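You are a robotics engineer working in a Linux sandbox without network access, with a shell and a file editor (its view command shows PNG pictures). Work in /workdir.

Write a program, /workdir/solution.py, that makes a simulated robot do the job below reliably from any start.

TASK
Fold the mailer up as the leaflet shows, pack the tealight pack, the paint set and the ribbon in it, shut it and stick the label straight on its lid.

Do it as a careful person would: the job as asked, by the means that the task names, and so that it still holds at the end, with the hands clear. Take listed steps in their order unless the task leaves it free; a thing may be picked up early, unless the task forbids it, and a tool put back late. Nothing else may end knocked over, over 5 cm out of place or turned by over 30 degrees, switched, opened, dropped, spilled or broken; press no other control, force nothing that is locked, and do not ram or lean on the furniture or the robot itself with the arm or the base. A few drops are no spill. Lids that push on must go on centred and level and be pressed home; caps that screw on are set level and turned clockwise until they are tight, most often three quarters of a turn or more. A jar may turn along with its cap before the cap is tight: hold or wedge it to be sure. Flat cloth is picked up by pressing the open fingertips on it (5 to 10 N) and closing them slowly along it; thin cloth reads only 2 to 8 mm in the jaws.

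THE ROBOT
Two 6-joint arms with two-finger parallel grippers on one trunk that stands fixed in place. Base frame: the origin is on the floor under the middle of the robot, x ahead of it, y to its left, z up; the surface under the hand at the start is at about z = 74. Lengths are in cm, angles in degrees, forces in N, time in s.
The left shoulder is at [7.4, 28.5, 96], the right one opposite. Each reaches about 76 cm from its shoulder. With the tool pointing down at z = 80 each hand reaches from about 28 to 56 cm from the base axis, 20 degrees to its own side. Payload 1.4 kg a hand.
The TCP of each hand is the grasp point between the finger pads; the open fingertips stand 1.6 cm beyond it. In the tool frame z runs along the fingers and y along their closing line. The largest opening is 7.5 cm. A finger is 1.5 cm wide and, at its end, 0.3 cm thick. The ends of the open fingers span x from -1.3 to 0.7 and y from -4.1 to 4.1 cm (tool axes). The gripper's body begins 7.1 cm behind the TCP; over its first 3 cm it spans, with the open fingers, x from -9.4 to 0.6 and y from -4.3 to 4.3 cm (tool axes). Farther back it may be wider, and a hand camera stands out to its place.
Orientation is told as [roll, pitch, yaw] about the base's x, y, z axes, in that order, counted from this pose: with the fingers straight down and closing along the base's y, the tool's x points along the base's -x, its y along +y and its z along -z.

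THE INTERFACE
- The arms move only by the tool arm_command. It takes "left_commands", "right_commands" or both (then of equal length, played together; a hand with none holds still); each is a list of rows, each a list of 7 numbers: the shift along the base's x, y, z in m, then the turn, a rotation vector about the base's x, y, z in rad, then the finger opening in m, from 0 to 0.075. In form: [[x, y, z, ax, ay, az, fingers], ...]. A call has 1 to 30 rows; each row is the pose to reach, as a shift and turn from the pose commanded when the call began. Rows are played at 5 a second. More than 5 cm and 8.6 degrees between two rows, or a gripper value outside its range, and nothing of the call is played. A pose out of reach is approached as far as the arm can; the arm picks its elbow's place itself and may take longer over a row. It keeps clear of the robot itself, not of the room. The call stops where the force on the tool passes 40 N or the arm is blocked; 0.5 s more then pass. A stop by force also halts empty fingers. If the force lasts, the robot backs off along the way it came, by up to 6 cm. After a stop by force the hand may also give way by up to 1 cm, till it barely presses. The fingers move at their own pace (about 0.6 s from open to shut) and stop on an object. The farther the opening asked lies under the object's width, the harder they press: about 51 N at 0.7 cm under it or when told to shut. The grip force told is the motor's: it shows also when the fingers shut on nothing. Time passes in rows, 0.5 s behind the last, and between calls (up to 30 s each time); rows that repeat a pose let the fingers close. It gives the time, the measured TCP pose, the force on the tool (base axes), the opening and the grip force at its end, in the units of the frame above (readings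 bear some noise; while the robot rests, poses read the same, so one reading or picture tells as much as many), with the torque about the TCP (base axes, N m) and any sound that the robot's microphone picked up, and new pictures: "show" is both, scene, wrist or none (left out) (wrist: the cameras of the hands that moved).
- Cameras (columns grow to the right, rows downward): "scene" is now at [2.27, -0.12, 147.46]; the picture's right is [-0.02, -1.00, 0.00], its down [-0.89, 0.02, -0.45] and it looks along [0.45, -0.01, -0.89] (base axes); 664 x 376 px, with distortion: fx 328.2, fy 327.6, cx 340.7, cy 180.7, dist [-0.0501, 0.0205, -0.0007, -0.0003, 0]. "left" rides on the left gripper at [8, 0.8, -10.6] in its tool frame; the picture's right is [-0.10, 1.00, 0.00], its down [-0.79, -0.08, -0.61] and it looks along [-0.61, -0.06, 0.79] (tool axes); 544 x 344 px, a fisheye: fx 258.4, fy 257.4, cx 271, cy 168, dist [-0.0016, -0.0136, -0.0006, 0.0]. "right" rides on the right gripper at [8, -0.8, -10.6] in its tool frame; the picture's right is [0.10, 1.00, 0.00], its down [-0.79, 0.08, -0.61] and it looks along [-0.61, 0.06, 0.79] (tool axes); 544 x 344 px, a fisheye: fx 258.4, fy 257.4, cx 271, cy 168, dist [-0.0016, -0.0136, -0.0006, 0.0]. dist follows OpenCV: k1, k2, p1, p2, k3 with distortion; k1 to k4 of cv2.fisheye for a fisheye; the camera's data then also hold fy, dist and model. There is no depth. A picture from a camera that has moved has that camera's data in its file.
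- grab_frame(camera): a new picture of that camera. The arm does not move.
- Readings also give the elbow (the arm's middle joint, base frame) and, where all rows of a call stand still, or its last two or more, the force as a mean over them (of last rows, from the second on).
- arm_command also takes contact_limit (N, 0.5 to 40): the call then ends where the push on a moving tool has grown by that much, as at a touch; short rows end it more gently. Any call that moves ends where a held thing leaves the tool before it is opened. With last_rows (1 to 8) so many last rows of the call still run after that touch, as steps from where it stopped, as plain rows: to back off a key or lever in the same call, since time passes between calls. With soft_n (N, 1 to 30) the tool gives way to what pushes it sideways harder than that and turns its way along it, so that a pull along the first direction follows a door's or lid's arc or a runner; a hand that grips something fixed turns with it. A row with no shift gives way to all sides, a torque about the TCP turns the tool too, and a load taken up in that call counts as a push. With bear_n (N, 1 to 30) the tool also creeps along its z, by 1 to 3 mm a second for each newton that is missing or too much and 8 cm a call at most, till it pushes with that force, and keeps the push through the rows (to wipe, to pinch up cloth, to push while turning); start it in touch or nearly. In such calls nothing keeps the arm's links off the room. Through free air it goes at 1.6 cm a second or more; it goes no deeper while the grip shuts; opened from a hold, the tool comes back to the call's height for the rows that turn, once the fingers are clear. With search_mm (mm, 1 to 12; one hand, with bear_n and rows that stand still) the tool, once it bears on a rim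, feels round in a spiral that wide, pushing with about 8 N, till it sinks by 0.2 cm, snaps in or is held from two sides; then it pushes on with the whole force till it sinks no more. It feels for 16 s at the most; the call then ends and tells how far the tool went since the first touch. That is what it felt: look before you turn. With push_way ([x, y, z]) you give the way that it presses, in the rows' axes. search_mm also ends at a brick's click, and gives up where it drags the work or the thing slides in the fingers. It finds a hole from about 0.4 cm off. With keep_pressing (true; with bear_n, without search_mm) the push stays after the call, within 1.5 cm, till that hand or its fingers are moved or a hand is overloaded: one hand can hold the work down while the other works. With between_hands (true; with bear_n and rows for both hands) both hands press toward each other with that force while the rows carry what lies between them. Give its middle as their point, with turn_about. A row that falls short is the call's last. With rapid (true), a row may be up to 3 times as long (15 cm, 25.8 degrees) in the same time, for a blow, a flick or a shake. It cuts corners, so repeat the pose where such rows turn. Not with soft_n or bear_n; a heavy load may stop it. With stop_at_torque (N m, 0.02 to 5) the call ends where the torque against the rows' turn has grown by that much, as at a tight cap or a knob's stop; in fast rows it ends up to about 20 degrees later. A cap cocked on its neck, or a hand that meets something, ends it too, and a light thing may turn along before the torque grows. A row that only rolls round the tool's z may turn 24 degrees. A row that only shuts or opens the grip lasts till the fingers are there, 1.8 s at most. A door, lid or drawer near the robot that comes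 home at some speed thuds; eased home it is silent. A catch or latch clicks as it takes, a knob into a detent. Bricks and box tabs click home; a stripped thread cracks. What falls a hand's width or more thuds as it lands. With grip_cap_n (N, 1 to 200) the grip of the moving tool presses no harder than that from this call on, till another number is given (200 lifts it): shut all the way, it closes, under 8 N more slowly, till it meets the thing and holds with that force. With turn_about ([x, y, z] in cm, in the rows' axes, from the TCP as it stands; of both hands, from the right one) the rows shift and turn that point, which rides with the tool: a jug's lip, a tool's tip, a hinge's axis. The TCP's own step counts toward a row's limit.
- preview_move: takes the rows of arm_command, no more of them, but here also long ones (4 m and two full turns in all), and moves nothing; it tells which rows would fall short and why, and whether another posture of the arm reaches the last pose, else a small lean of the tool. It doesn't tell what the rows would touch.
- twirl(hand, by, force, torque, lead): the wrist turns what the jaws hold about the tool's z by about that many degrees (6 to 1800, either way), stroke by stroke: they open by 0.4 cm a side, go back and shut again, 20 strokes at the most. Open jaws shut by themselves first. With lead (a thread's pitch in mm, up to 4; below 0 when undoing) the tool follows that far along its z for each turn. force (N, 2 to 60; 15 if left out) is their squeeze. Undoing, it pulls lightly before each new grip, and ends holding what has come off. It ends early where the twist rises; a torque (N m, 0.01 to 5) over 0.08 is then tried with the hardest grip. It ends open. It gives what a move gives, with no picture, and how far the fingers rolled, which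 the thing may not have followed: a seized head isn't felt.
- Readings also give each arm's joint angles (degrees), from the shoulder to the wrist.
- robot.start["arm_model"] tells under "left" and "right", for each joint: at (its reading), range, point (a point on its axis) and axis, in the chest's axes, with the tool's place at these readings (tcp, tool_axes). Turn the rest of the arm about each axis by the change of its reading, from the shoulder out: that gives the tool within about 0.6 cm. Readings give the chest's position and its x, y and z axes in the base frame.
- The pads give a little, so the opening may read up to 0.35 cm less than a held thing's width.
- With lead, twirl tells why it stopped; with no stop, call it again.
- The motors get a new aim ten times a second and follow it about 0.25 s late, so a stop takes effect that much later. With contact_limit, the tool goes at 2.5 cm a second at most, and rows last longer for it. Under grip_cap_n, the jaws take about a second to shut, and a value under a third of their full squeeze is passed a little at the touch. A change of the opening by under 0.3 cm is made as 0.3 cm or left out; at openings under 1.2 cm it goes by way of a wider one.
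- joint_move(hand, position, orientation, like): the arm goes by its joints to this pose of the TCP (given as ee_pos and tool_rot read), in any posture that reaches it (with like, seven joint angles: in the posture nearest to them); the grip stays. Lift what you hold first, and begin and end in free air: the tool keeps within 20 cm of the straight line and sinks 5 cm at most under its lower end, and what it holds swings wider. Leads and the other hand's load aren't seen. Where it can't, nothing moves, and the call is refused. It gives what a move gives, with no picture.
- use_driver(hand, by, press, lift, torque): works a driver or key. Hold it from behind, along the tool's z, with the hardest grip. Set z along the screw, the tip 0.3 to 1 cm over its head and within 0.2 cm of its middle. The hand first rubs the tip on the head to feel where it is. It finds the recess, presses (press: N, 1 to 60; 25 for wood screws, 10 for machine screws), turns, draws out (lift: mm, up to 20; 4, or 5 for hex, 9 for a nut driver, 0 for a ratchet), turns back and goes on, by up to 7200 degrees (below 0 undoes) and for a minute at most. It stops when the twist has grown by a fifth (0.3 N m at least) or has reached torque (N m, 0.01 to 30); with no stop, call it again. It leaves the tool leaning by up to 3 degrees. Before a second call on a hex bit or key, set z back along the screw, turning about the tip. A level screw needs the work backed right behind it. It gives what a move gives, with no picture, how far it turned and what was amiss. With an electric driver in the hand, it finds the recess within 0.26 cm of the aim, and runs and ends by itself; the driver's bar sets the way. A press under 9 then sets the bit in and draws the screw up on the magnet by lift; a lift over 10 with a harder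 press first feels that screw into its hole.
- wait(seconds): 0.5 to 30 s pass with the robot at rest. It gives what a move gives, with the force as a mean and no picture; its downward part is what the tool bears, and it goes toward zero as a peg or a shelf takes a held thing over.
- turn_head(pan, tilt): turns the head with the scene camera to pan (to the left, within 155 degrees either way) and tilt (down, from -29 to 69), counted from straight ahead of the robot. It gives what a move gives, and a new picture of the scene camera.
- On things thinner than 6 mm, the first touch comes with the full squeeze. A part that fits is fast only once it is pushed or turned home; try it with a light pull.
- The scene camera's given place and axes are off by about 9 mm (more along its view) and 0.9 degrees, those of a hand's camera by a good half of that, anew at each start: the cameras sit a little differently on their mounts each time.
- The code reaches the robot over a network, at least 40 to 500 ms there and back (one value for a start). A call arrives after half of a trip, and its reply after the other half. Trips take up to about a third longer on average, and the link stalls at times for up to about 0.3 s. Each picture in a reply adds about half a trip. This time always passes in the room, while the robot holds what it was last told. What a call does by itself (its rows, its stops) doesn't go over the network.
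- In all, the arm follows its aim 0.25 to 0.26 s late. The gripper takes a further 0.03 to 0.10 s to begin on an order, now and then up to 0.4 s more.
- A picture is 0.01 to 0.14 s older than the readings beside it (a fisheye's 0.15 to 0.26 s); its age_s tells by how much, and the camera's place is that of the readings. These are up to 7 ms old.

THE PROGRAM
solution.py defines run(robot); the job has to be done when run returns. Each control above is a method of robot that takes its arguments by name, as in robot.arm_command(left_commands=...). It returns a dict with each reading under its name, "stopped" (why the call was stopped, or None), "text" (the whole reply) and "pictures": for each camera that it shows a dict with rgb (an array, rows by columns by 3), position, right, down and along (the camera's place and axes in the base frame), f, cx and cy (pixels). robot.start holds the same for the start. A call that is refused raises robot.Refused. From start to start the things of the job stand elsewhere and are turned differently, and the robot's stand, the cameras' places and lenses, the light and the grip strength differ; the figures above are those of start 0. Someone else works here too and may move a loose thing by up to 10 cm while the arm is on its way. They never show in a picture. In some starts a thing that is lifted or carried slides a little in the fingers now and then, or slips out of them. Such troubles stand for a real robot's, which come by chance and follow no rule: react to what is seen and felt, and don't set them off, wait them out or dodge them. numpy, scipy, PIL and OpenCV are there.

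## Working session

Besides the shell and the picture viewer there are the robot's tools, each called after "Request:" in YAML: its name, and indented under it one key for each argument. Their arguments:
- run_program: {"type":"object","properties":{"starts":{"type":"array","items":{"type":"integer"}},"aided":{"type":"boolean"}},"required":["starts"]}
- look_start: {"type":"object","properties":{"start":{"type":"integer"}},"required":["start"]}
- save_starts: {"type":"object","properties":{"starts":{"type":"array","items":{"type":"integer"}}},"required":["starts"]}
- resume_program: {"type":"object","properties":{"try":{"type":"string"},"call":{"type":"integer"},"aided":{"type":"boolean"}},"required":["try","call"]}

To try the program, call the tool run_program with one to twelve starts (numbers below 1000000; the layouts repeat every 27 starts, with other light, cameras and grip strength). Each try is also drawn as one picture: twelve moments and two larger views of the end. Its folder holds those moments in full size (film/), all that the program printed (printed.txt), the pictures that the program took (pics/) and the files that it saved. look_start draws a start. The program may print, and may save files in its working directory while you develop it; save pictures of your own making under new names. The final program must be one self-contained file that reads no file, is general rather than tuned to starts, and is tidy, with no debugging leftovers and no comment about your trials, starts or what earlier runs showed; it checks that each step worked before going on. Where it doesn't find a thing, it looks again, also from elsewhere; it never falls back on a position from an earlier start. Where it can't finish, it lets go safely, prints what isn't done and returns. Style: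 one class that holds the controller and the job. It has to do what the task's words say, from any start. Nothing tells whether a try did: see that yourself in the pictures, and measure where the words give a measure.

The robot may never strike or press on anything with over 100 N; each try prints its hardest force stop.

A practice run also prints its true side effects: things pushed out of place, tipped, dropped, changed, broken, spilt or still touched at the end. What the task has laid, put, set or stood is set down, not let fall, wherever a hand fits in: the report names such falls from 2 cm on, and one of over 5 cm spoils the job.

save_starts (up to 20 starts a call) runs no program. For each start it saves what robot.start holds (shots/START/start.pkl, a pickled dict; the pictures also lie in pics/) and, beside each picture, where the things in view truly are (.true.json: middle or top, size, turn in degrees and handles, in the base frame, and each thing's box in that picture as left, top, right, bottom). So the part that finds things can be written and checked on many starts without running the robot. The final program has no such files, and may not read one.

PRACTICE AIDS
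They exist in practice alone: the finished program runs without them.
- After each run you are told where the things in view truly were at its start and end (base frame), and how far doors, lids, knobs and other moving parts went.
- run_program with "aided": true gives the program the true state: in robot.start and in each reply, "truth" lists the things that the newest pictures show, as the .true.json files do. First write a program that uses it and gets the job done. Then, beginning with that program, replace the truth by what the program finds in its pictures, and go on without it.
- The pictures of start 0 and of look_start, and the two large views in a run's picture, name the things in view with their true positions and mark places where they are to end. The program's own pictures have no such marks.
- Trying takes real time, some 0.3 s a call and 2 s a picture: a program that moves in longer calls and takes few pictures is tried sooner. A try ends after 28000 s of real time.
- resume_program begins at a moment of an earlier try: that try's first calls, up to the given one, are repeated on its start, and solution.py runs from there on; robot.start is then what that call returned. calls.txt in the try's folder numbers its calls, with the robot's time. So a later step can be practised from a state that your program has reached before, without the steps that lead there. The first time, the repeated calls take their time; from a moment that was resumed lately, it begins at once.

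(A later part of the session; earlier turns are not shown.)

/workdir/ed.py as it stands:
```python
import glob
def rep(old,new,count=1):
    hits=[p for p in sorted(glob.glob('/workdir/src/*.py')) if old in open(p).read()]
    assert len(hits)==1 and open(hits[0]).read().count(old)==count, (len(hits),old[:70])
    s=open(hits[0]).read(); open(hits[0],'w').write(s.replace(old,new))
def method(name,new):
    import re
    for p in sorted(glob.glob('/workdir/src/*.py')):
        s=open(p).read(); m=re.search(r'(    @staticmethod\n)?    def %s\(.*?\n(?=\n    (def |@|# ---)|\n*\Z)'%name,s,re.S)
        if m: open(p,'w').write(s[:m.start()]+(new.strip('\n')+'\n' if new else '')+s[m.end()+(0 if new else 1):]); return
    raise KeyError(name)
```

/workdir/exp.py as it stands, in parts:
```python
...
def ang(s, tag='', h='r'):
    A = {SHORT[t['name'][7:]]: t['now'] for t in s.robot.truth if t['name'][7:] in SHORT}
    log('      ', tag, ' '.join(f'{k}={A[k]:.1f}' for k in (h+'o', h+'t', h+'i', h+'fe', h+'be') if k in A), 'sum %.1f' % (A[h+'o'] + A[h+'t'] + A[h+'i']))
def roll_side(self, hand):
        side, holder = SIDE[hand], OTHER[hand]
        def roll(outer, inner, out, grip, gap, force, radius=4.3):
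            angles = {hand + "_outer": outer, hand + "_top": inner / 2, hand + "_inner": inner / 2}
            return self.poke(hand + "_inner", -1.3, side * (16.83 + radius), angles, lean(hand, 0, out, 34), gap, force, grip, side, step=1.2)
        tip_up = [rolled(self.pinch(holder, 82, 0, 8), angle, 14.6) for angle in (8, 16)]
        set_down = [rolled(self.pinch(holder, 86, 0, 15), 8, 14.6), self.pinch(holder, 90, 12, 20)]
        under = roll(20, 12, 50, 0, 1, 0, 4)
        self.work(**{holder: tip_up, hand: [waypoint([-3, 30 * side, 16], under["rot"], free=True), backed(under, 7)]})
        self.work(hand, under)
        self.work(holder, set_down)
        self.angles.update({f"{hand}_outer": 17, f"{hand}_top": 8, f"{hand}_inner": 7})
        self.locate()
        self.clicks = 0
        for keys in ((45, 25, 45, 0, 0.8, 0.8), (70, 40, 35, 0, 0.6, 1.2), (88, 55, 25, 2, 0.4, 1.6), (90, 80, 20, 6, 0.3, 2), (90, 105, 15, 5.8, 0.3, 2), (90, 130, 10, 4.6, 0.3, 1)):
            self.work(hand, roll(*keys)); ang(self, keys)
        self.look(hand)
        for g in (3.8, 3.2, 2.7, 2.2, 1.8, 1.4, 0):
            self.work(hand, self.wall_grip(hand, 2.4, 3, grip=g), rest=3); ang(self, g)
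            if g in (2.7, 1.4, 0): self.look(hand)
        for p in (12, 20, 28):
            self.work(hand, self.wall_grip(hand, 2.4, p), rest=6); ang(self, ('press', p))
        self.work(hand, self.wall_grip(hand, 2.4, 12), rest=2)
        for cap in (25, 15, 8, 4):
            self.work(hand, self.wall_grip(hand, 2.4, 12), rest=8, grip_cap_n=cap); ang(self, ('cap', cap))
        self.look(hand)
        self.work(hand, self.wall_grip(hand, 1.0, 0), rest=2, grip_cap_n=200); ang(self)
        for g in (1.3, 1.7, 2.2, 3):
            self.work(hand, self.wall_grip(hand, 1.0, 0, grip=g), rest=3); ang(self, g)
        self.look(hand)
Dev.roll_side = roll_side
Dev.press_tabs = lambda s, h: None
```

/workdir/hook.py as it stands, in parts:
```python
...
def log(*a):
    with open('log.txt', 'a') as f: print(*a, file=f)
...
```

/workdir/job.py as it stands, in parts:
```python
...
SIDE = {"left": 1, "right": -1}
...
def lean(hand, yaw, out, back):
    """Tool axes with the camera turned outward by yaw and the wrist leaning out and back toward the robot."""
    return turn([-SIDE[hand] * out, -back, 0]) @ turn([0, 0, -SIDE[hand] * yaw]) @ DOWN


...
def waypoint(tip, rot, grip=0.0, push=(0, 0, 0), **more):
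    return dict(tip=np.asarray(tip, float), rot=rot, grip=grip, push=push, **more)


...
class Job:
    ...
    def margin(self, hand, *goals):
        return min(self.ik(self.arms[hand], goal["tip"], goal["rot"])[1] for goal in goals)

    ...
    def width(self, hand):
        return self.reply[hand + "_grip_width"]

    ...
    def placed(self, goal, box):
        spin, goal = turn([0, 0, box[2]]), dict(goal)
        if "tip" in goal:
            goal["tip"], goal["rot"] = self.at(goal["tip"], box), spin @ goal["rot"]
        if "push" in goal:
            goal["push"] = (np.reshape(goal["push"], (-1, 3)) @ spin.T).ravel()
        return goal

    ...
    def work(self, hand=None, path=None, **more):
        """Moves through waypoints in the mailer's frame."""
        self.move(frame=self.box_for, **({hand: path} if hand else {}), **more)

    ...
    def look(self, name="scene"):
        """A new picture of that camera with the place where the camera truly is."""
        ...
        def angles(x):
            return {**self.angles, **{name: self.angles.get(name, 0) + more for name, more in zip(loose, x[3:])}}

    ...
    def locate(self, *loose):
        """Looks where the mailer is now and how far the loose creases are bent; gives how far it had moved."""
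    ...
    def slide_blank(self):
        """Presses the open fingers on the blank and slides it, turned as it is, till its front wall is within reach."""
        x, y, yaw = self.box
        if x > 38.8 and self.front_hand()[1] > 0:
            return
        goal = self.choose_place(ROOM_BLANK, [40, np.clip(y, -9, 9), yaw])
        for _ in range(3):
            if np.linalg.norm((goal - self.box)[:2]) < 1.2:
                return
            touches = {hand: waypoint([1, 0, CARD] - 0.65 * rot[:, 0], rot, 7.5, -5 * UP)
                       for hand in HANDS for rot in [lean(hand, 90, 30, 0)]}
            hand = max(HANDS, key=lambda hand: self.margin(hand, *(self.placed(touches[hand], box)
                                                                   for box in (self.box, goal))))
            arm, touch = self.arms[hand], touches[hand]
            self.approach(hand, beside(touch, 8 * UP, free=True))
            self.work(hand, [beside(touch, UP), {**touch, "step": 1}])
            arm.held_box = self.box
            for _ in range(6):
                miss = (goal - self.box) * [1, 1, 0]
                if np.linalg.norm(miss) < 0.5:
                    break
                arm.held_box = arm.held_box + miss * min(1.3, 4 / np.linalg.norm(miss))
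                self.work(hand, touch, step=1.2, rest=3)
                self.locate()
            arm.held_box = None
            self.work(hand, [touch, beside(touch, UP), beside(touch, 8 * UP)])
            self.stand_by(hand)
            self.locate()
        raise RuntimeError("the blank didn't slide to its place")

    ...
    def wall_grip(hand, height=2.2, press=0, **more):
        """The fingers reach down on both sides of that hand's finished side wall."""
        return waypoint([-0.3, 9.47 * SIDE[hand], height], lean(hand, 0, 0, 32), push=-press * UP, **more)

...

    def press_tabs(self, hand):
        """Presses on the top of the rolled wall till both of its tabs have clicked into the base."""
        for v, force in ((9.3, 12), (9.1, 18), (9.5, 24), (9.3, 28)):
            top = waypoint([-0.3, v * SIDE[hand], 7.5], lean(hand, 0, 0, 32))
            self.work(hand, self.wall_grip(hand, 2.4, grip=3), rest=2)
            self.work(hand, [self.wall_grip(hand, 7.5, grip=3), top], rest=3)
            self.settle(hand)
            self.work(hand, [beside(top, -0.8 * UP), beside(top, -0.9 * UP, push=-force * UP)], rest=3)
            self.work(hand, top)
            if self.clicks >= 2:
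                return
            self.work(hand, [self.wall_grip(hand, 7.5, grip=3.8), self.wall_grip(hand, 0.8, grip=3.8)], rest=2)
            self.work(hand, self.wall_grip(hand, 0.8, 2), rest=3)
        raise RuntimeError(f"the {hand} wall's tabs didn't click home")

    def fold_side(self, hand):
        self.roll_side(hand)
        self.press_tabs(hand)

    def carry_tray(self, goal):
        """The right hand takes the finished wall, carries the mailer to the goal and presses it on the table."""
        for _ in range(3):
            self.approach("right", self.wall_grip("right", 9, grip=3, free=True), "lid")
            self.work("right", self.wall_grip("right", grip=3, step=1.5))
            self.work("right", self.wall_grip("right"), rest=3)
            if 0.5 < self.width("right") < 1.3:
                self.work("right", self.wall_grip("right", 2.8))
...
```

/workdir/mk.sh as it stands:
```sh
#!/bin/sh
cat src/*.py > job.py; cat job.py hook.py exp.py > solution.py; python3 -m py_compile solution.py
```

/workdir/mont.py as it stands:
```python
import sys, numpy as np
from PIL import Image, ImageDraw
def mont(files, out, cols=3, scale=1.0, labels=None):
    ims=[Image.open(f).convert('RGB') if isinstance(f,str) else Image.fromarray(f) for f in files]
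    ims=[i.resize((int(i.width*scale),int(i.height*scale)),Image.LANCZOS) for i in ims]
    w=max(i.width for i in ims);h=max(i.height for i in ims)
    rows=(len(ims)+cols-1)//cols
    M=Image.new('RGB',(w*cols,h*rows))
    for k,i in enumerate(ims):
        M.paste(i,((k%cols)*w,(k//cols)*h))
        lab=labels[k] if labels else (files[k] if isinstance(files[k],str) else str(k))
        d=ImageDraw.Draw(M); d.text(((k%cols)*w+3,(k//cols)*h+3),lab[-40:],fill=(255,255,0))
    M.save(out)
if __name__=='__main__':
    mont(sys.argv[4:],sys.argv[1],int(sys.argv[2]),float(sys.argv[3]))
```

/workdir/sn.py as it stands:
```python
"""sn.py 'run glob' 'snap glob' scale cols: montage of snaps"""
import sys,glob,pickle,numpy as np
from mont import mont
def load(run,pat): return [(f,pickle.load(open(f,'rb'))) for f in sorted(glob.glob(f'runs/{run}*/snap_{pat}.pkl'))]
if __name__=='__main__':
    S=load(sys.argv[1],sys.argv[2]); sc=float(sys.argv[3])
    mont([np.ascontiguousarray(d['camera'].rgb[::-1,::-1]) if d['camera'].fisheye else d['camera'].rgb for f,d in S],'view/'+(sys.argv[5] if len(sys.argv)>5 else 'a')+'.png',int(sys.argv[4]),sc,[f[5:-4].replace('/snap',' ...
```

```bash
cd /workdir; sed -n '/fit 2/,$p' runs/093_start9/log.txt | sed 's/^\(\[[0-9]*\]\).*|/\1/' | paste - - | cut -c1-200; python3 sn.py 093 '*right' 0.9 3; cat runs/093_start9/printed.txt | head
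```

```text
    fit 2 moved [2.12 0.45 2.45] err [ 0.2  -0.16  0.18] {} 166 0	[204] d[-0.1,0.2,0] R[-1.6,-16.9,8.9]F[0,-1,-1]g0.0/40
       (45, 25, 45, 0, 0.8, 0.8) ro=44.0 rt=8.9 ri=8.0 rfe=93.0 rbe=87.6 sum 60.9	[206] d[-0.1,0.2,0] R[-1.4,-11.1,11.0]F[0,-1,0]g0.0/40
       (70, 40, 35, 0, 0.6, 1.2) ro=78.0 rt=6.7 ri=5.9 rfe=93.0 rbe=87.9 sum 90.6	[208] d[-0.1,0.2,0] R[-1.3,-7.9,9.3]F[-1,-3,1]g2.0/0
       (88, 55, 25, 2, 0.4, 1.6) ro=90.5 rt=32.3 ri=13.3 rfe=93.0 rbe=90.9 sum 136.1	[210] d[-0.1,0.2,0] R[-1.1,-7.7,7.1]F[-1,0,3]g6.0/0
       (90, 80, 20, 6, 0.3, 2) ro=90.2 rt=63.2 ri=13.1 rfe=93.0 rbe=89.8 sum 166.5	[212] d[-0.1,0.2,0] R[-1.2,-7.7,5.4]F[-1,0,3]g5.7/1
       (90, 105, 15, 5.8, 0.3, 2) ro=90.0 rt=68.3 ri=35.9 rfe=93.0 rbe=89.6 sum 194.2	[214] d[-0.1,0.2,0] R[-0.8,-7.6,4.3]F[-2,-1,2]g4.6/0
       (90, 130, 10, 4.6, 0.3, 1) ro=89.8 rt=69.5 ri=54.3 rfe=93.0 rbe=89.5 sum 213.6	[217] d[-0.1,0.2,0] R[-0.6,-9.0,2.1]F[-1,0,2]g3.8/0
       3.8 ro=89.6 rt=70.5 ri=89.7 rfe=93.0 rbe=89.5 sum 249.8	[219] d[-0.1,0.2,0] R[-0.6,-9.0,2.0]F[0,0,2]g3.2/0
       3.2 ro=89.6 rt=70.7 ri=92.7 rfe=93.0 rbe=89.5 sum 253.0	[221] d[-0.1,0.2,0] R[-0.6,-9.0,2.0]F[0,0,1]g2.7/1
       2.7 ro=89.5 rt=71.0 ri=95.0 rfe=92.4 rbe=89.5 sum 255.5	[224] d[-0.1,0.2,0] R[-0.6,-9.0,2.0]F[1,0,1]g2.2/1
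       2.2 ro=89.4 rt=71.3 ri=97.3 rfe=91.7 rbe=89.4 sum 258.0	[226] d[-0.1,0.2,0] R[-0.7,-9.0,2.0]F[0,2,0]g1.9/1
       1.8 ro=89.3 rt=71.5 ri=99.2 rfe=91.0 rbe=89.4 sum 260.0	[228] d[-0.1,0.2,0] R[-0.7,-9.1,2.0]F[0,0,1]g1.2/4
       1.4 ro=89.7 rt=69.6 ri=106.4 rfe=89.5 rbe=89.5 sum 265.7	[231] d[-0.1,0.2,0] R[-0.6,-9.4,2.0]F[0,0,3]g0.8/54
       0 ro=90.0 rt=69.2 ri=110.8 rfe=89.5 rbe=89.5 sum 270.0	[234] d[-0.1,0.2,0] R[-0.9,-9.3,1.8]F[-1,0,10]g0.8/54
       ('press', 12) ro=90.0 rt=69.3 ri=110.8 rfe=89.5 rbe=89.5 sum 270.1	[236] d[-0.1,0.2,0] R[-1.1,-9.4,1.6]F[2,1,17]g0.8/54
       ('press', 20) ro=90.0 rt=69.3 ri=110.8 rfe=89.5 rbe=89.5 sum 270.1	[241] d[-0.1,0.2,0] R[-1.4,-9.6,1.3]F[0,2,23]g0.8/54 PV3:right : row 4, 5, 6, 7 (row 4:  the robot's body
       ('press', 28) ro=90.0 rt=68.8 ri=111.3 rfe=89.6 rbe=89.6 sum 270.1	[244] d[-0.1,0.2,0] R[-0.9,-9.2,1.8]F[2,2,9]g0.8/54 PV1:right : row 1, 2 (row 1:  the robot's body
[246] d[-0.1,0.2,0] R[-0.9,-9.2,1.8]F[2,1,11]g0.9/28	       ('cap', 25) ro=90.0 rt=68.4 ri=111.6 rfe=89.6 rbe=89.6 sum 270.0
[248] d[-0.1,0.2,0] R[-0.9,-9.3,1.8]F[0,1,10]g0.9/18	       ('cap', 15) ro=90.0 rt=68.4 ri=111.6 rfe=89.6 rbe=89.6 sum 270.0
[250] d[-0.1,0.2,0] R[-0.9,-9.3,1.7]F[1,1,9]g0.9/7	       ('cap', 8) ro=90.0 rt=68.4 ri=111.6 rfe=89.6 rbe=89.6 sum 270.0
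[252] d[-0.1,0.2,0] R[-0.9,-9.3,1.7]F[1,1,9]g0.9/6	       ('cap', 4) ro=90.0 rt=68.4 ri=111.6 rfe=89.6 rbe=89.6 sum 270.0
[255] d[-0.1,0.2,0] R[-0.7,-9.3,1.9]F[-2,0,10]g0.8/54	        ro=90.0 rt=68.3 ri=111.8 rfe=89.6 rbe=89.6 sum 270.1
[257] d[-0.1,0.2,0] R[-0.3,-9.2,1.3]F[0,1,1]g1.4/0	       1.3 ro=89.9 rt=66.1 ri=111.1 rfe=89.6 rbe=89.5 sum 267.1
[259] d[-0.1,0.2,0] R[-0.3,-9.2,1.2]F[0,0,0]g1.7/1	       1.7 ro=89.8 rt=65.5 ri=109.2 rfe=89.6 rbe=89.5 sum 264.5
[261] d[-0.1,0.2,0] R[-0.3,-9.2,1.2]F[0,0,1]g2.3/0	       2.2 ro=89.6 rt=64.9 ri=107.3 rfe=89.6 rbe=89.5 sum 261.8
[263] d[-0.1,0.2,0] R[-0.3,-9.2,1.2]F[0,0,1]g3.0/0	       3 ro=89.4 rt=64.0 ri=104.8 rfe=89.6 rbe=89.4 sum 258.2
== change call 264 t=296 cpu=1 [39.33  1.35  0.36] li=6 lbe=-20 rfe=90 ri=105 rt=64 B=86 L=-4 F=91 ro=89 rbe=89 rw=-3	
```

View /workdir/view/a.png

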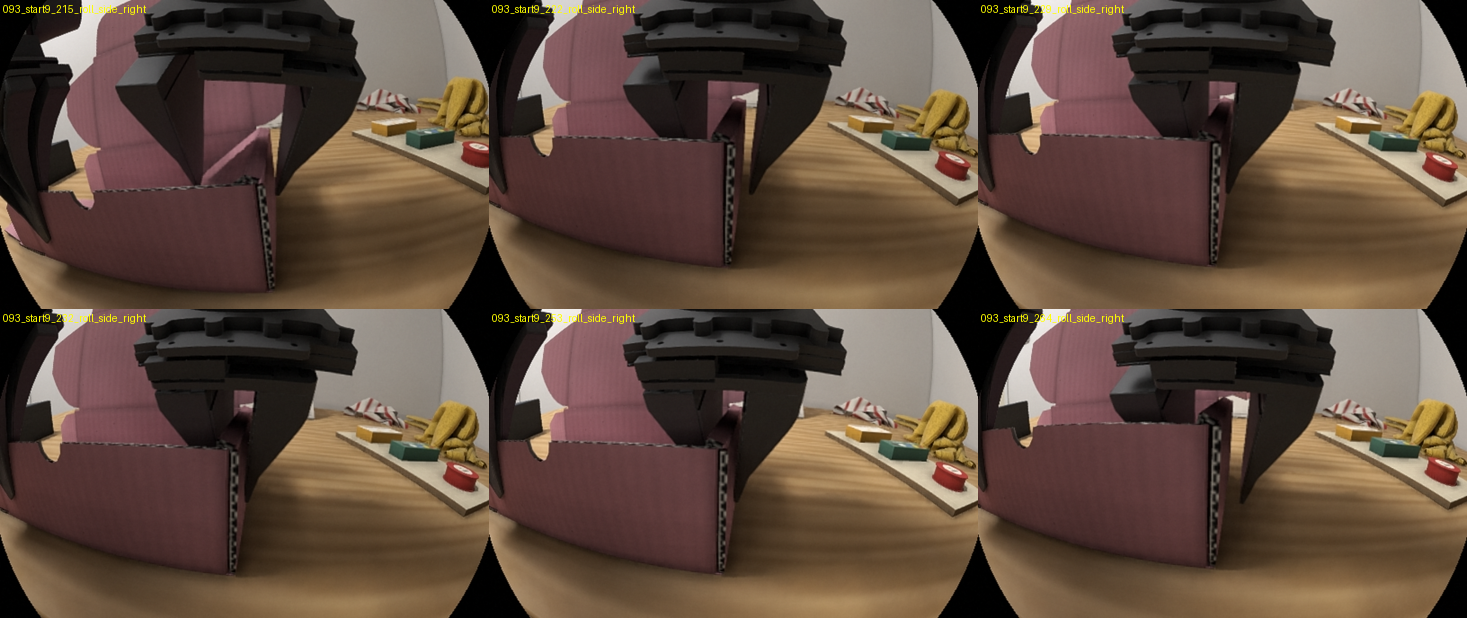

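```bash
cd /workdir; python3 - <<'E'
s=open('exp.py').read()
i=s.index("        for keys in ((45"); k=s.index("Dev.roll_side")
s=s[:i]+'''        self.work(hand, [roll(*keys) for keys in ((45, 25, 45, 0, 0.8, 0.8), (70, 40, 35, 0, 0.6, 1.2), (88, 55, 25, 2, 0.4, 1.6), (90, 80, 20, 6, 0.3, 2), (90, 105, 15, 5.8, 0.3, 2), (90, 130, 10, 4.6, 0.3, 1))]); ang(self)
        def seat(h, p=0, **m): return waypoint([3.3, 9.47 * side, h], lean(hand, 0, 0, 45), push=np.r_[0, 0, -p, 0, -6.5 * p, 0], **m)
        log('margin', self.margin(hand, self.placed(seat(1), self.box)))
        self.work(hand, self.wall_grip(hand, 2.4, 1, grip=3.4)); ang(self)
        self.work(hand, seat(2, grip=2.4), rest=2); ang(self); self.look(hand)
        self.work(hand, seat(1.6, grip=1.5), rest=2); ang(self)
        self.work(hand, seat(1.0, 2, grip=1.5), rest=2); ang(self); self.look(hand)
        self.work(hand, seat(0.9, 3, grip=0), rest=6, grip_cap_n=7); ang(self); self.look(hand)
        for p in (8, 14, 20, 26, 30):
            self.work(hand, seat(0.8, p), rest=3); ang(self, ('press', p))
            if self.clicks >= 2: break
        self.look(hand)
        self.work(hand, seat(1.5, 0), rest=2); ang(self)
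        self.work(hand, seat(1.5, 0, grip=3), rest=3, grip_cap_n=200); ang(self)
'''+s[k:]
open('exp.py','w').write(s)
E
./mk.sh
```

```text
(no output)
```

Request:
resume_program:
  try: "092_start9"
  call: 192
  aided: true

```text
start 9: the program ran to its end; ended at 272 s after 40 calls; force stops 0; side effects: parcel front is still touched; parcel right inner is still touched; picture: runs/094_start9/film.png
truly, at the start (base frame, cm): mailer middle [40.0, 1.7, 74.1], turned -66.0 degrees; tealight pack middle [63.8, -29.8, 75.9], turned 107.0 degrees; mailer inside top [40.3, 1.8, 74.3], turned -66.0 degrees; paint set middle [55.1, -32.1, 75.9], turned 100.0 degrees; ribbon middle [46.4, -34.3, 75.8], turned 104.0 degrees; label middle [49.5, 41.0, 81.5], turned -90.0 degrees; mailer left front ear middle [27.2, 9.2, 74.1], turned to -0.0 degrees (shut 90.0, open 0.0); mailer left outer wall middle [34.7, 13.6, 74.1], turned to -0.0 degrees (shut 90.0, open 0.0); mailer left wall top middle [33.3, 16.8, 74.1], turned to 0.0 degrees (shut 90.0, open 0.0); mailer front wall middle [31.9, -1.9, 74.1], turned to 0.0 degrees (shut 90.0, open 0.0); mailer left inner wall middle [31.9, 19.9, 74.1], turned to 0.0 degrees (shut 90.0, open 0.0); mailer left back ear middle [43.1, 16.1, 74.1], turned to 0.0 degrees (shut 90.0, open 0.0); mailer back wall middle [48.0, 5.2, 74.1], turned to -0.0 degrees (shut 90.0, open 0.0); mailer right front ear middle [36.8, -12.8, 74.1], turned to -0.0 degrees (shut 90.0, open 0.0); mailer right outer wall middle [45.2, -10.2, 74.1], turned to -0.0 degrees (shut 90.0, open 0.0); mailer left lid wing middle [51.5, 18.8, 74.1], turned to 0.0 degrees (shut 90.0, open 0.0)
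truly, at the end (base frame, cm): mailer middle [40.6, 1.9, 74.2], turned -86.0 degrees; tealight pack middle [63.8, -29.8, 75.9], turned 107.0 degrees; mailer inside top [41.0, 1.9, 74.3], turned -86.0 degrees; paint set middle [55.1, -32.1, 75.9], turned 100.0 degrees; ribbon middle [46.4, -34.3, 75.8], turned 104.0 degrees; mailer right outer wall middle [41.3, -8.0, 77.3], turned to 89.3 degrees (shut 90.0, open 0.0); mailer right back ear middle [44.6, -7.4, 77.3], turned to 89.4 degrees (shut 90.0, open 0.0); mailer right front ear middle [38.2, -7.8, 77.1], turned to 89.5 degrees (shut 90.0, open 0.0); mailer right wall top middle [41.3, -7.7, 80.6], turned to 73.7 degrees (shut 90.0, open 0.0); mailer left front ear middle [34.1, 13.4, 77.2], turned to -1.3 degrees (shut 90.0, open 0.0); mailer front wall middle [35.0, 1.5, 77.3], turned to 91.1 degrees (shut 90.0, open 0.0); mailer left outer wall middle [39.7, 14.9, 74.2], turned to 0.7 degrees (shut 90.0, open 0.0); mailer left wall top middle [39.4, 18.3, 74.2], turned to 1.2 degrees (shut 90.0, open 0.0); mailer back wall middle [46.5, 2.3, 77.3], turned to 86.1 degrees (shut 90.0, open 0.0); mailer right lid wing middle [48.3, -8.6, 85.9], turned to -2.6 degrees (shut 90.0, open 0.0); mailer left back ear middle [46.5, 14.2, 77.1], turned to -20.4 degrees (shut 90.0, open 0.0)
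truly, parts that move: mailer left front ear turns from 90 (shut) to 0 (open) degrees: -0 at the start, -1.3 to -0 on the way, -1.3 at the end; mailer left outer wall turns from 90 (shut) to 0 (open) degrees: -0 at the start, -0 to 2.4 on the way, 0.7 at the end; mailer left wall top turns from 90 (shut) to 0 (open) degrees: 0 at the start, 0 to 7.2 on the way, 1.2 at the end; mailer front wall turns from 90 (shut) to 0 (open) degrees: 0 at the start, 0 to 92.5 on the way, 91.1 at the end; mailer left inner wall turns from 90 (shut) to 0 (open) degrees: 0 at the start, 0 to 6.3 on the way, 1.3 at the end; mailer left back ear turns from 90 (shut) to 0 (open) degrees: 0 at the start, -20.4 to 0 on the way, -20.4 at the end; mailer back wall turns from 90 (shut) to 0 (open) degrees: -0 at the start, -0 to 88.9 on the way, 86.1 at the end; mailer right front ear turns from 90 (shut) to 0 (open) degrees: -0 at the start, -0 to 93 on the way, 89.5 at the end
```

```bash
cd /workdir; sed -n '/fit 2/,$p' runs/094_start9/log.txt | sed 's/^\(\[[0-9]*\]\).*|/\1/' | cut -c1-200; python3 sn.py 094 '*right' 0.7 4
```

```text
    fit 2 moved [2.18 0.33 2.35] err [ 0.15 -0.08  0.08] {} 171 0
[204] d[-0.1,0.2,1] R[-0.8,-7.6,4.3]F[-2,0,2]g4.6/1
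        ro=87.4 rt=90.9 ri=31.7 rfe=92.9 rbe=89.2 sum 210.0
margin 11.827321937685973
[206] d[-0.1,0.2,1] R[-0.2,-8.4,2.8]F[0,0,1]g3.5/1
        ro=88.9 rt=97.7 ri=52.2 rfe=90.2 rbe=89.9 sum 238.8
[208] d[0.4,0.4,3] R[1.8,-8.5,2.1]F[-6,0,8]g2.5/6
        ro=89.1 rt=96.6 ri=64.8 rfe=89.5 rbe=89.4 sum 250.5
[211] d[0.5,0.5,4] R[2.1,-8.7,2.1]F[-10,-2,12]g1.7/15
        ro=90.4 rt=73.8 ri=96.5 rfe=90.0 rbe=90.0 sum 260.7
[213] d[0.5,0.5,4] R[2.2,-8.7,1.8]F[-9,-2,16]g1.6/11
        ro=90.4 rt=72.1 ri=99.7 rfe=90.0 rbe=90.0 sum 262.2
[216] d[0.5,0.5,4] R[2.4,-8.8,1.4]F[-6,0,15]g1.6/3
        ro=89.6 rt=71.6 ri=102.2 rfe=89.5 rbe=89.5 sum 263.4
[219] d[0.5,0.5,4] R[2.4,-8.8,1.3]F[-8,-1,19]g1.6/3
       ('press', 8) ro=89.5 rt=71.8 ri=102.0 rfe=89.5 rbe=89.5 sum 263.3
[221] d[0.5,0.5,4] R[2.3,-8.8,1.2]F[-7,0,24]g1.6/3
       ('press', 14) ro=89.5 rt=71.9 ri=102.0 rfe=89.5 rbe=89.5 sum 263.4
[223] d[0.5,0.5,4] R[2.1,-8.9,0.8]F[-6,0,28]g1.6/3
       ('press', 20) ro=89.5 rt=71.9 ri=101.9 rfe=89.5 rbe=89.5 sum 263.3
[225] d[0.5,0.5,4] R[1.7,-9.2,0.3]F[-7,-1,33]g1.6/6
       ('press', 26) ro=89.5 rt=72.0 ri=101.8 rfe=89.5 rbe=89.5 sum 263.3
[227] d[0.5,0.5,4] R[1.6,-9.2,0.2]F[-7,0,37]g1.6/5
       ('press', 30) ro=89.5 rt=72.1 ri=101.7 rfe=89.5 rbe=89.5 sum 263.3
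[230] d[0.5,0.5,4] R[2.5,-8.8,1.6]F[-3,0,2]g1.5/4
        ro=89.5 rt=71.6 ri=102.2 rfe=89.5 rbe=89.5 sum 263.3
[232] d[0.5,0.5,4] R[2.9,-9.2,1.6]F[-1,0,-1]g3.0/0
        ro=89.3 rt=73.7 ri=97.7 rfe=89.5 rbe=89.4 sum 260.7
== change call 232 t=272 cpu=1 [39.38  1.24  0.26] lbe=-20 rfe=90 ri=98 rt=74 B=86 L=-4 F=91 ro=89 rbe=89 rw=-3
```

View /workdir/view/a.png

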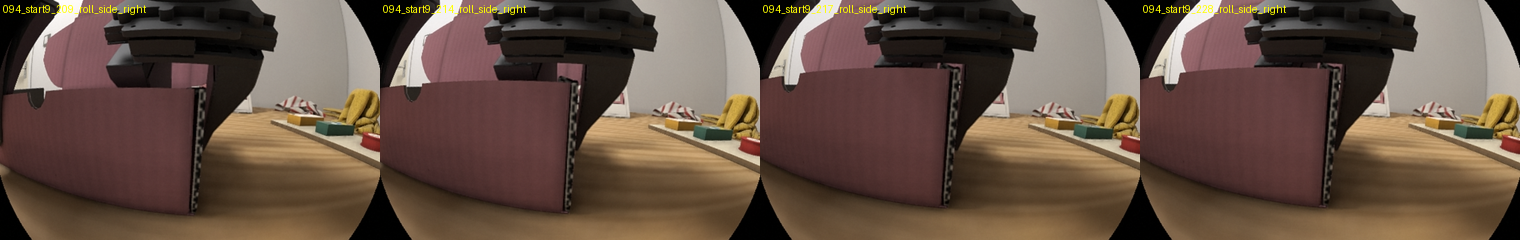

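```bash
cd /workdir; ls runs/094_start9/ runs/094_start9/film; cat runs/094_start9/printed.txt
```

```text
runs/094_start9/:
calls.txt
ck_change.pkl
ck_rside.pkl
film
film.png
log.txt
pics
printed.txt
snap_202_roll_side_scene.pkl
snap_209_roll_side_right.pkl
snap_214_roll_side_right.pkl
snap_217_roll_side_right.pkl
snap_228_roll_side_right.pkl
solution.py

runs/094_start9/film:
00_234s.png
01_234s.png
02_234s.png
03_234s.png
04_244s.png
05_244s.png
06_258s.png
07_258s.png
08_272s.png
09_272s.png
10_272s.png
11_272s.png
```

```bash
cd /workdir; python3 - <<'E'
s=open('exp.py').read()
i=s.index("        self.work(hand, self.wall_grip(hand, 2.4, 1"); k=s.index("        for p in (8, 14")
s=s[:i]+'''        self.work(hand, [self.wall_grip(hand, 2.6, 1, grip=3.8), seat(2.4, grip=3.6)], rest=2); ang(self)
        self.work(hand, seat(2.4), rest=3); ang(self); self.look(hand)
        self.work(hand, seat(1.6, 2), rest=4, grip_cap_n=4); ang(self); self.look(hand)
'''+s[k:]
s=s.replace("seat(0.8, p)","seat(1.2, p)").replace("[3.3, 9.47","[2.8, 9.47").replace("(8, 14, 20, 26, 30)","(8, 14, 20, 26)")
open('exp.py','w').write(s)
E
./mk.sh
```

```text
(no output)
```

Request:
resume_program:
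  try: "092_start9"
  call: 192
  aided: true

```text
start 9: the program ran to its end; ended at 265 s after 31 calls; force stops 0; side effects: parcel front is still touched; parcel right roll is still touched; picture: runs/095_start9/film.png
truly, at the start (base frame, cm): mailer middle [40.0, 1.7, 74.1], turned -66.0 degrees; tealight pack middle [63.8, -29.8, 75.9], turned 107.0 degrees; mailer inside top [40.3, 1.8, 74.3], turned -66.0 degrees; paint set middle [55.1, -32.1, 75.9], turned 100.0 degrees; ribbon middle [46.4, -34.3, 75.8], turned 104.0 degrees; label middle [49.5, 41.0, 81.5], turned -90.0 degrees; mailer left front ear middle [27.2, 9.2, 74.1], turned to -0.0 degrees (shut 90.0, open 0.0); mailer left outer wall middle [34.7, 13.6, 74.1], turned to -0.0 degrees (shut 90.0, open 0.0); mailer left wall top middle [33.3, 16.8, 74.1], turned to 0.0 degrees (shut 90.0, open 0.0); mailer front wall middle [31.9, -1.9, 74.1], turned to 0.0 degrees (shut 90.0, open 0.0); mailer left inner wall middle [31.9, 19.9, 74.1], turned to 0.0 degrees (shut 90.0, open 0.0); mailer left back ear middle [43.1, 16.1, 74.1], turned to 0.0 degrees (shut 90.0, open 0.0); mailer back wall middle [48.0, 5.2, 74.1], turned to -0.0 degrees (shut 90.0, open 0.0); mailer right front ear middle [36.8, -12.8, 74.1], turned to -0.0 degrees (shut 90.0, open 0.0); mailer right outer wall middle [45.2, -10.2, 74.1], turned to -0.0 degrees (shut 90.0, open 0.0); mailer left lid wing middle [51.5, 18.8, 74.1], turned to 0.0 degrees (shut 90.0, open 0.0)
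truly, at the end (base frame, cm): mailer middle [39.9, 1.8, 74.1], turned -89.0 degrees; tealight pack middle [63.8, -29.8, 75.9], turned 107.0 degrees; mailer inside top [40.3, 1.8, 74.3], turned -89.0 degrees; paint set middle [55.1, -32.1, 75.9], turned 100.0 degrees; ribbon middle [46.4, -34.3, 75.8], turned 104.0 degrees; mailer right outer wall middle [40.1, -8.1, 77.3], turned to 89.6 degrees (shut 90.0, open 0.0); mailer right back ear middle [43.4, -7.7, 77.3], turned to 89.5 degrees (shut 90.0, open 0.0); mailer right wall top middle [40.1, -7.8, 80.5], turned to 79.9 degrees (shut 90.0, open 0.0); mailer right front ear middle [37.0, -7.8, 77.1], turned to 89.5 degrees (shut 90.0, open 0.0); mailer left front ear middle [34.1, 13.6, 77.2], turned to -1.4 degrees (shut 90.0, open 0.0); mailer front wall middle [34.4, 1.7, 77.3], turned to 91.2 degrees (shut 90.0, open 0.0); mailer left outer wall middle [39.7, 14.8, 74.2], turned to 0.8 degrees (shut 90.0, open 0.0); mailer back wall middle [45.7, 1.9, 77.3], turned to 87.9 degrees (shut 90.0, open 0.0); mailer right lid wing middle [46.7, -9.1, 85.9], turned to -2.6 degrees (shut 90.0, open 0.0); mailer left wall top middle [39.6, 18.2, 74.2], turned to 1.2 degrees (shut 90.0, open 0.0); mailer left back ear middle [46.4, 13.7, 77.1], turned to -20.4 degrees (shut 90.0, open 0.0)
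truly, parts that move: mailer left front ear turns from 90 (shut) to 0 (open) degrees: -0 at the start, -1.4 to -0 on the way, -1.4 at the end; mailer left outer wall turns from 90 (shut) to 0 (open) degrees: -0 at the start, -0 to 2.4 on the way, 0.8 at the end; mailer left wall top turns from 90 (shut) to 0 (open) degrees: 0 at the start, 0 to 7.2 on the way, 1.2 at the end; mailer front wall turns from 90 (shut) to 0 (open) degrees: 0 at the start, 0 to 92.5 on the way, 91.2 at the end; mailer left inner wall turns from 90 (shut) to 0 (open) degrees: 0 at the start, 0 to 6.3 on the way, 1.3 at the end; mailer left back ear turns from 90 (shut) to 0 (open) degrees: 0 at the start, -20.4 to 0 on the way, -20.4 at the end; mailer back wall turns from 90 (shut) to 0 (open) degrees: -0 at the start, -0 to 88.9 on the way, 87.9 at the end; mailer right front ear turns from 90 (shut) to 0 (open) degrees: -0 at the start, -0 to 93 on the way, 89.5 at the end
```

```bash
cd /workdir; sed -n '/fit 2/,$p' runs/095_start9/log.txt | sed 's/^\(\[[0-9]*\]\).*|/\1/' | cut -c1-200; python3 sn.py 095 '*right' 0.9 3
```

```text
    fit 2 moved [2.13 0.48 2.25] err [ 0.21 -0.14 -0.02] {} 173 0
[204] d[-0.1,0.1,1] R[-0.9,-7.7,4.2]F[-2,-1,2]g4.6/1
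        ro=88.3 rt=77.4 ri=48.0 rfe=93.0 rbe=89.3 sum 213.7
margin 11.62941780031224
[206] d[-0.1,0.1,1] R[2.4,-8.4,2.4]F[0,1,0]g3.6/0
        ro=88.1 rt=77.6 ri=76.2 rfe=89.4 rbe=89.3 sum 241.9
[208] d[-0.1,0.2,1] R[2.5,-9.3,2.3]F[0,0,4]g0.8/54
        ro=90.1 rt=68.4 ri=111.7 rfe=89.6 rbe=89.6 sum 270.2
[211] d[-0.1,0.2,1] R[2.6,-9.3,2.2]F[-4,-2,9]g0.9/6
        ro=90.2 rt=68.6 ri=111.4 rfe=89.7 rbe=89.8 sum 270.2
[214] d[-0.1,0.2,1] R[2.7,-9.3,1.5]F[-2,0,11]g0.9/6
       ('press', 8) ro=90.4 rt=71.9 ri=108.2 rfe=89.9 rbe=89.9 sum 270.5
[216] d[-0.1,0.2,1] R[2.6,-9.3,1.3]F[-1,2,15]g0.9/7
       ('press', 14) ro=89.9 rt=78.9 ri=101.4 rfe=89.5 rbe=89.5 sum 270.2
[218] d[-0.1,0.2,1] R[2.4,-9.4,1.1]F[-2,1,22]g0.9/7 heard: click, click
       ('press', 20) ro=89.8 rt=80.3 ri=100.1 rfe=89.5 rbe=89.5 sum 270.2
[221] d[-0.1,0.2,1] R[2.8,-9.3,1.7]F[0,0,0]g0.9/6
        ro=89.7 rt=80.3 ri=100.1 rfe=89.5 rbe=89.5 sum 270.1
[223] d[-0.1,0.2,1] R[2.7,-9.3,1.6]F[0,0,0]g3.0/0
        ro=89.6 rt=79.9 ri=99.4 rfe=89.5 rbe=89.5 sum 268.9
== change call 223 t=265 cpu=1 [39.34  1.38  0.16] lbe=-20 rfe=90 ri=99 rt=80 B=88 L=-4 F=91 ro=90 rbe=90 rw=-3
```

```bash
cd /workdir; ls runs | tail -3
```

```text
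093_start9
094_start9
095_start9
```

View /workdir/view/a.png

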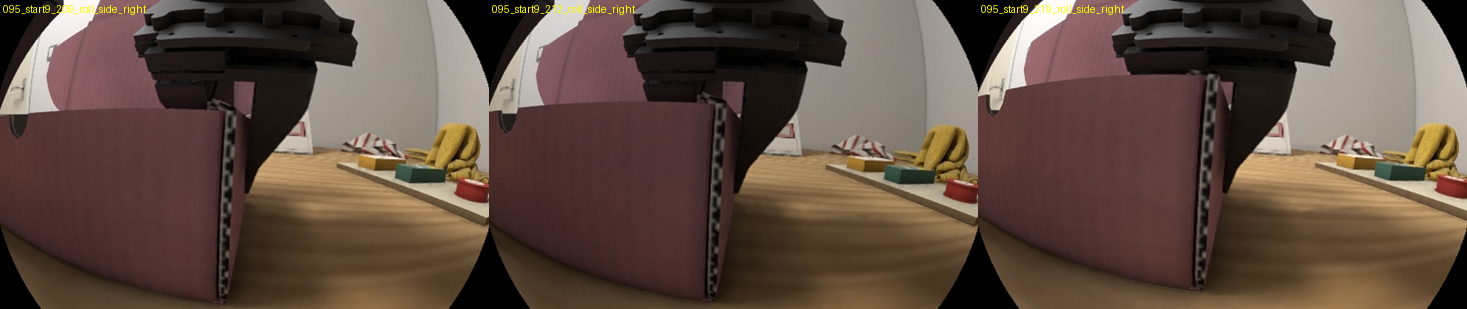

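```bash
cd /workdir; python3 - <<'E'
from ed import *
rep('''            (90, 105, 15, 5.8, 0.3, 2), (90, 130, 10, 4.6, 0.3, 1))])
        self.work(hand, self.wall_grip(hand, 2.4, 3, grip=3.8), rest=2)
        self.work(hand, self.wall_grip(hand, 2.4, 2), rest=3)
        self.angles.update({f"{hand}_{name}": 90 for name in ("outer", "top", "inner")})
''','''            (90, 105, 15, 5.8, 0.3, 2), (90, 130, 10, 4.6, 0.3, 1))] + [self.wall_grip(hand, 2.6, 1, grip=3.8)])
''')
rep('''        self.locate()
        self.clicks = 0
''','''        self.locate()
''')
method('press_tabs','''
    def press_tabs(self, hand):
        """The fingers keep the rolled wall shut while the palm presses its top, till both tabs click into the base."""
        def palm(height, press=0, **more):
            return waypoint([2.8, 9.47 * SIDE[hand], height], lean(hand, 0, 0, 45), **more,
                            push=[0, 0, -press, 0, -6.5 * press, 0])

        self.clicks = 0
        for _ in range(3):
            self.work(hand, palm(2.4, grip=3.4), rest=2, grip_cap_n=200)
            self.work(hand, palm(2.4), rest=3)
            if not 0.5 < self.width(hand) < 1.3:
                break
            self.work(hand, palm(1.6, 2), rest=4, grip_cap_n=4)
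            for press in (14, 20, 26):
                if self.clicks < 2:
                    self.work(hand, palm(1.2, press), rest=3)
            self.work(hand, palm(1.4, 3))
            if self.clicks >= 2:
                self.work(hand, palm(1.4, 3, grip=2), rest=2, grip_cap_n=200)
                self.work(hand, [palm(1.2, 22, grip=2)] * 4)
                self.work(hand, [palm(2.4, grip=3), self.wall_grip(hand, 4, grip=3), self.wall_grip(hand, 9, grip=3)])
                self.angles.update({f"{hand}_{name}": 90 for name in ("outer", "top", "inner")})
                return
        raise RuntimeError(f"the {hand} wall's tabs didn't click home")
''')
E
cat > exp.py <<'E'
RESUME=('/workdir/runs/092_start9/ck_rside.pkl','rside'); UNTIL='letgo'
E
./mk.sh; for s in 0 2 14 9; do echo "## $s"; sed -n '/== front/,/== rfe/p' runs/092_start$s/log.txt | grep -v 'fit \|stand_by\|park' | grep 'lift_front\|place' | cut -c1-150 | head -19; done
```

```text
## 0
[59] choose_place:702   | d[0.0,0.0,0] L[-2.1,37.6,22.0]F[1,-1,0]g7.5/0 R[-8.9,-46.0,21.7]F[-1,-1,0]g7.5/0
    place [39.5  4.5  0. ]
[63] choose_place:702   | d[0.0,0.0,-0] L[-2.1,37.7,22.0]F[1,0,-1]g7.5/0 R[-8.9,-46.0,21.8]F[0,0,1]g7.5/0
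    place [40.    4.5   4.72]
[84] lift_front_edge:896   | d[0.0,-0.1,-0] L[-8.9,3.7,6.9]F[0,0,0]g7.4/0
[87] lift_front_edge:897   | d[0.0,-0.1,-0] L[-8.7,3.5,1.6]F[1,0,1]g7.4/0
[95] lift_front_edge:899   | d[0.0,-0.1,-0] L[-9.7,3.9,0.1]F[5,1,21]g7.3/0
[97] lift_front_edge:900   | d[-0.4,-0.1,0] L[-10.1,3.9,0.0]F[1,0,22]g5.8/8
[101] lift_front_edge:901   | d[-0.6,-0.1,0] L[-6.0,3.9,0.2]F[-1,-1,12]g0.0/2
[103] lift_front_edge:904   | d[-0.4,-0.1,0] L[-7.8,3.7,3.3]F[-1,1,11]g7.4/0
[105] lift_front_edge:905   | d[-0.2,-0.1,0] L[-8.0,3.6,7.1]F[0,0,-1]g7.5/0
[113] lift_front_edge:896   | d[0.0,-0.1,-0] L[-8.8,3.6,6.9]F[0,0,0]g7.4/0
[116] lift_front_edge:897   | d[0.0,-0.1,-0] L[-8.8,3.6,1.5]F[0,0,1]g7.4/0
[124] lift_front_edge:899   | d[0.0,-0.1,-0] L[-9.5,3.8,0.2]F[4,2,24]g7.3/0
[126] lift_front_edge:900   | d[-0.3,-0.2,-0] L[-10.7,3.9,-0.1]F[0,1,25]g4.6/10
[130] lift_front_edge:901   | d[-0.5,-0.1,-0] L[-7.0,3.9,0.2]F[-5,-2,12]g0.0/39
[132] lift_front_edge:904   | d[0.0,-0.1,-0] L[-8.5,3.7,3.4]F[-4,0,9]g7.4/0
[134] lift_front_edge:905   | d[0.5,-0.2,-1] L[-7.8,3.4,7.4]F[2,0,-1]g7.5/0
[142] lift_front_edge:896   | d[0.1,-0.1,-0] L[-8.6,3.3,7.7]F[0,0,0]g7.4/0
## 2
[59] choose_place:702   | d[0.0,0.0,0] L[14.9,56.1,22.1]F[1,1,0]g7.5/0 R[-22.2,-19.4,22.1]F[-2,0,-1]g7.5/0
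    place [39.5 -1.   0. ]
[65] lift_front_edge:896   | d[-0.0,0.0,-0] L[-8.8,3.4,7.2]F[-1,2,0]g7.4/0
[68] lift_front_edge:897   | d[-0.0,0.1,0] L[-8.8,3.6,1.6]F[0,1,1]g7.4/0
[76] lift_front_edge:899   | d[-0.0,0.1,0] L[-9.6,3.8,-0.3]F[2,0,20]g7.4/0
[78] lift_front_edge:900   | d[-0.2,-0.0,0] L[-9.6,3.7,-0.2]F[0,0,21]g6.5/5
[82] lift_front_edge:901   | d[-0.4,-0.0,0] L[-5.7,4.0,-0.1]F[-1,-3,13]g0.0/41
[84] lift_front_edge:904   | d[-0.4,0.1,0] L[-7.7,3.8,3.2]F[0,-1,11]g7.4/0
[86] lift_front_edge:905   | d[-0.2,0.2,-1] L[-7.8,3.6,7.4]F[2,-1,1]g7.5/0
[94] lift_front_edge:896   | d[-0.1,-0.0,-0] L[-8.7,3.6,7.0]F[-1,1,0]g7.4/0
[97] lift_front_edge:897   | d[-0.1,-0.0,-0] L[-8.7,3.3,1.9]F[1,1,0]g7.4/0
[105] lift_front_edge:899   | d[-0.1,-0.0,-0] L[-9.5,4.0,-0.3]F[3,2,22]g7.4/0
[107] lift_front_edge:900   | d[-0.3,-0.1,0] L[-10.3,3.9,-0.3]F[0,0,22]g4.9/6
[111] lift_front_edge:901   | d[-0.4,0.2,-0] L[-6.6,4.1,-0.0]F[-2,-4,14]g0.0/0
[113] lift_front_edge:904   | d[-0.4,0.2,-0] L[-8.5,4.0,3.2]F[-1,-2,10]g7.4/0
[115] lift_front_edge:905   | d[-0.1,0.3,-0] L[-7.8,3.4,7.3]F[2,-2,0]g7.5/0
[123] lift_front_edge:896   | d[-0.0,0.0,-0] L[-8.8,3.8,6.8]F[1,0,0]g7.4/0
[126] lift_front_edge:897   | d[-0.0,0.0,0] L[-8.7,3.3,2.0]F[0,-1,1]g7.4/0
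[134] lift_front_edge:899   | d[-0.0,0.0,0] L[-9.5,4.1,-0.3]F[2,-1,20]g7.4/0
## 14
[59] choose_place:702   | d[0.0,0.0,0] L[-7.5,30.0,21.9]F[0,0,-1]g7.5/0 R[7.7,-52.5,22.0]F[1,0,0]g7.5/0
    place [38.  6.  0.]
[63] choose_place:702   | d[0.0,0.0,-0] L[-7.5,30.0,21.9]F[-1,-1,-1]g7.5/0 R[7.7,-52.5,22.0]F[2,0,0]g7.5/0
    place [ 38.     6.5  -10.29]
[90] lift_front_edge:896   | d[0.1,0.0,-0] R[-8.6,-3.6,7.1]F[0,-1,1]g7.3/0
[93] lift_front_edge:897   | d[0.1,0.0,-0] R[-8.6,-3.7,1.7]F[0,0,1]g7.3/0
[102] lift_front_edge:899   | d[0.1,0.0,-0] R[-9.6,-3.6,-0.1]F[4,3,18]g7.3/0 PV1:right : row 9, 10, 11 (row 9:  the robot's body
[105] lift_front_edge:900   | d[-0.1,0.0,-0] R[-9.7,-3.8,-0.1]F[0,2,19]g6.4/9 PV1:right : row 1, 2, 3, 4, 5, 6, 7 (row 1:  the robot's body
[109] lift_front_edge:901  F=4 | d[-0.3,-0.1,-0] R[-5.4,-3.9,0.2]F[-1,2,13]g0.0/32
[111] lift_front_edge:904   | d[-0.3,-0.1,-0] R[-7.6,-3.7,3.3]F[-2,-1,10]g7.4/0
[113] lift_front_edge:905   | d[-0.2,-0.1,1] R[-7.8,-3.2,7.3]F[1,0,-1]g7.5/0
[119] choose_place:702   | d[0.1,0.0,0] L[-12.2,33.7,21.9]F[-2,0,-2]g7.5/0 R[-0.7,-49.6,21.9]F[-1,2,0]g7.5/0
    place [38.    6.5  -7.77]
[124] lift_front_edge:896   | d[0.1,0.0,0] R[-8.8,-3.4,7.3]F[0,0,1]g7.4/0
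[127] lift_front_edge:897   | d[0.1,0.0,0] R[-8.7,-3.3,1.9]F[0,0,0]g7.4/0
[137] lift_front_edge:899   | d[0.1,0.0,0] R[-9.5,-3.7,-0.1]F[2,2,18]g7.3/0 PV2:right : row 9, 10, 11 (row 9:  the robot's body
[141] lift_front_edge:900   | d[-0.0,0.0,-0] R[-9.8,-3.8,-0.1]F[0,3,18]g5.9/6 PV2:right : row 1, 2, 3, 4, 5, 6, 7 (row 1:  the robot's body
[145] lift_front_edge:901  F=56 | d[-0.0,0.0,0] R[-7.1,-3.6,2.4]F[-4,2,19]g5.9/6
[147] lift_front_edge:904  F=28 | d[0.2,0.0,0] R[-7.3,-3.5,3.3]F[1,1,11]g7.4/0
## 9
[59] choose_place:702   | d[0.0,0.0,0] L[7.7,40.8,22.1]F[0,0,1]g7.5/0 R[-26.0,-35.9,21.9]F[-1,2,0]g7.5/0
    place [39.5  1.5  0. ]
[65] lift_front_edge:896   | d[-0.0,-0.0,0] L[-8.7,3.7,7.2]F[0,0,0]g7.4/0
[68] lift_front_edge:897   | d[-0.0,0.0,0] L[-8.7,3.6,1.7]F[1,0,1]g7.4/0
[76] lift_front_edge:899   | d[-0.0,0.0,0] L[-9.3,4.2,-0.2]F[-1,-1,21]g7.4/1
[78] lift_front_edge:900   | d[-0.1,0.0,0] L[-9.0,4.2,-0.2]F[0,-2,20]g6.6/8
[82] lift_front_edge:901  F=55 | d[0.1,0.0,0] L[-6.8,3.9,2.5]F[-3,-1,20]g5.8/5
[84] lift_front_edge:904  F=28 | d[0.3,0.1,1] L[-7.0,3.7,3.3]F[1,1,12]g7.4/0
[86] lift_front_edge:905   | d[0.3,0.1,1] L[-7.9,3.4,7.3]F[2,0,0]g7.5/0
```

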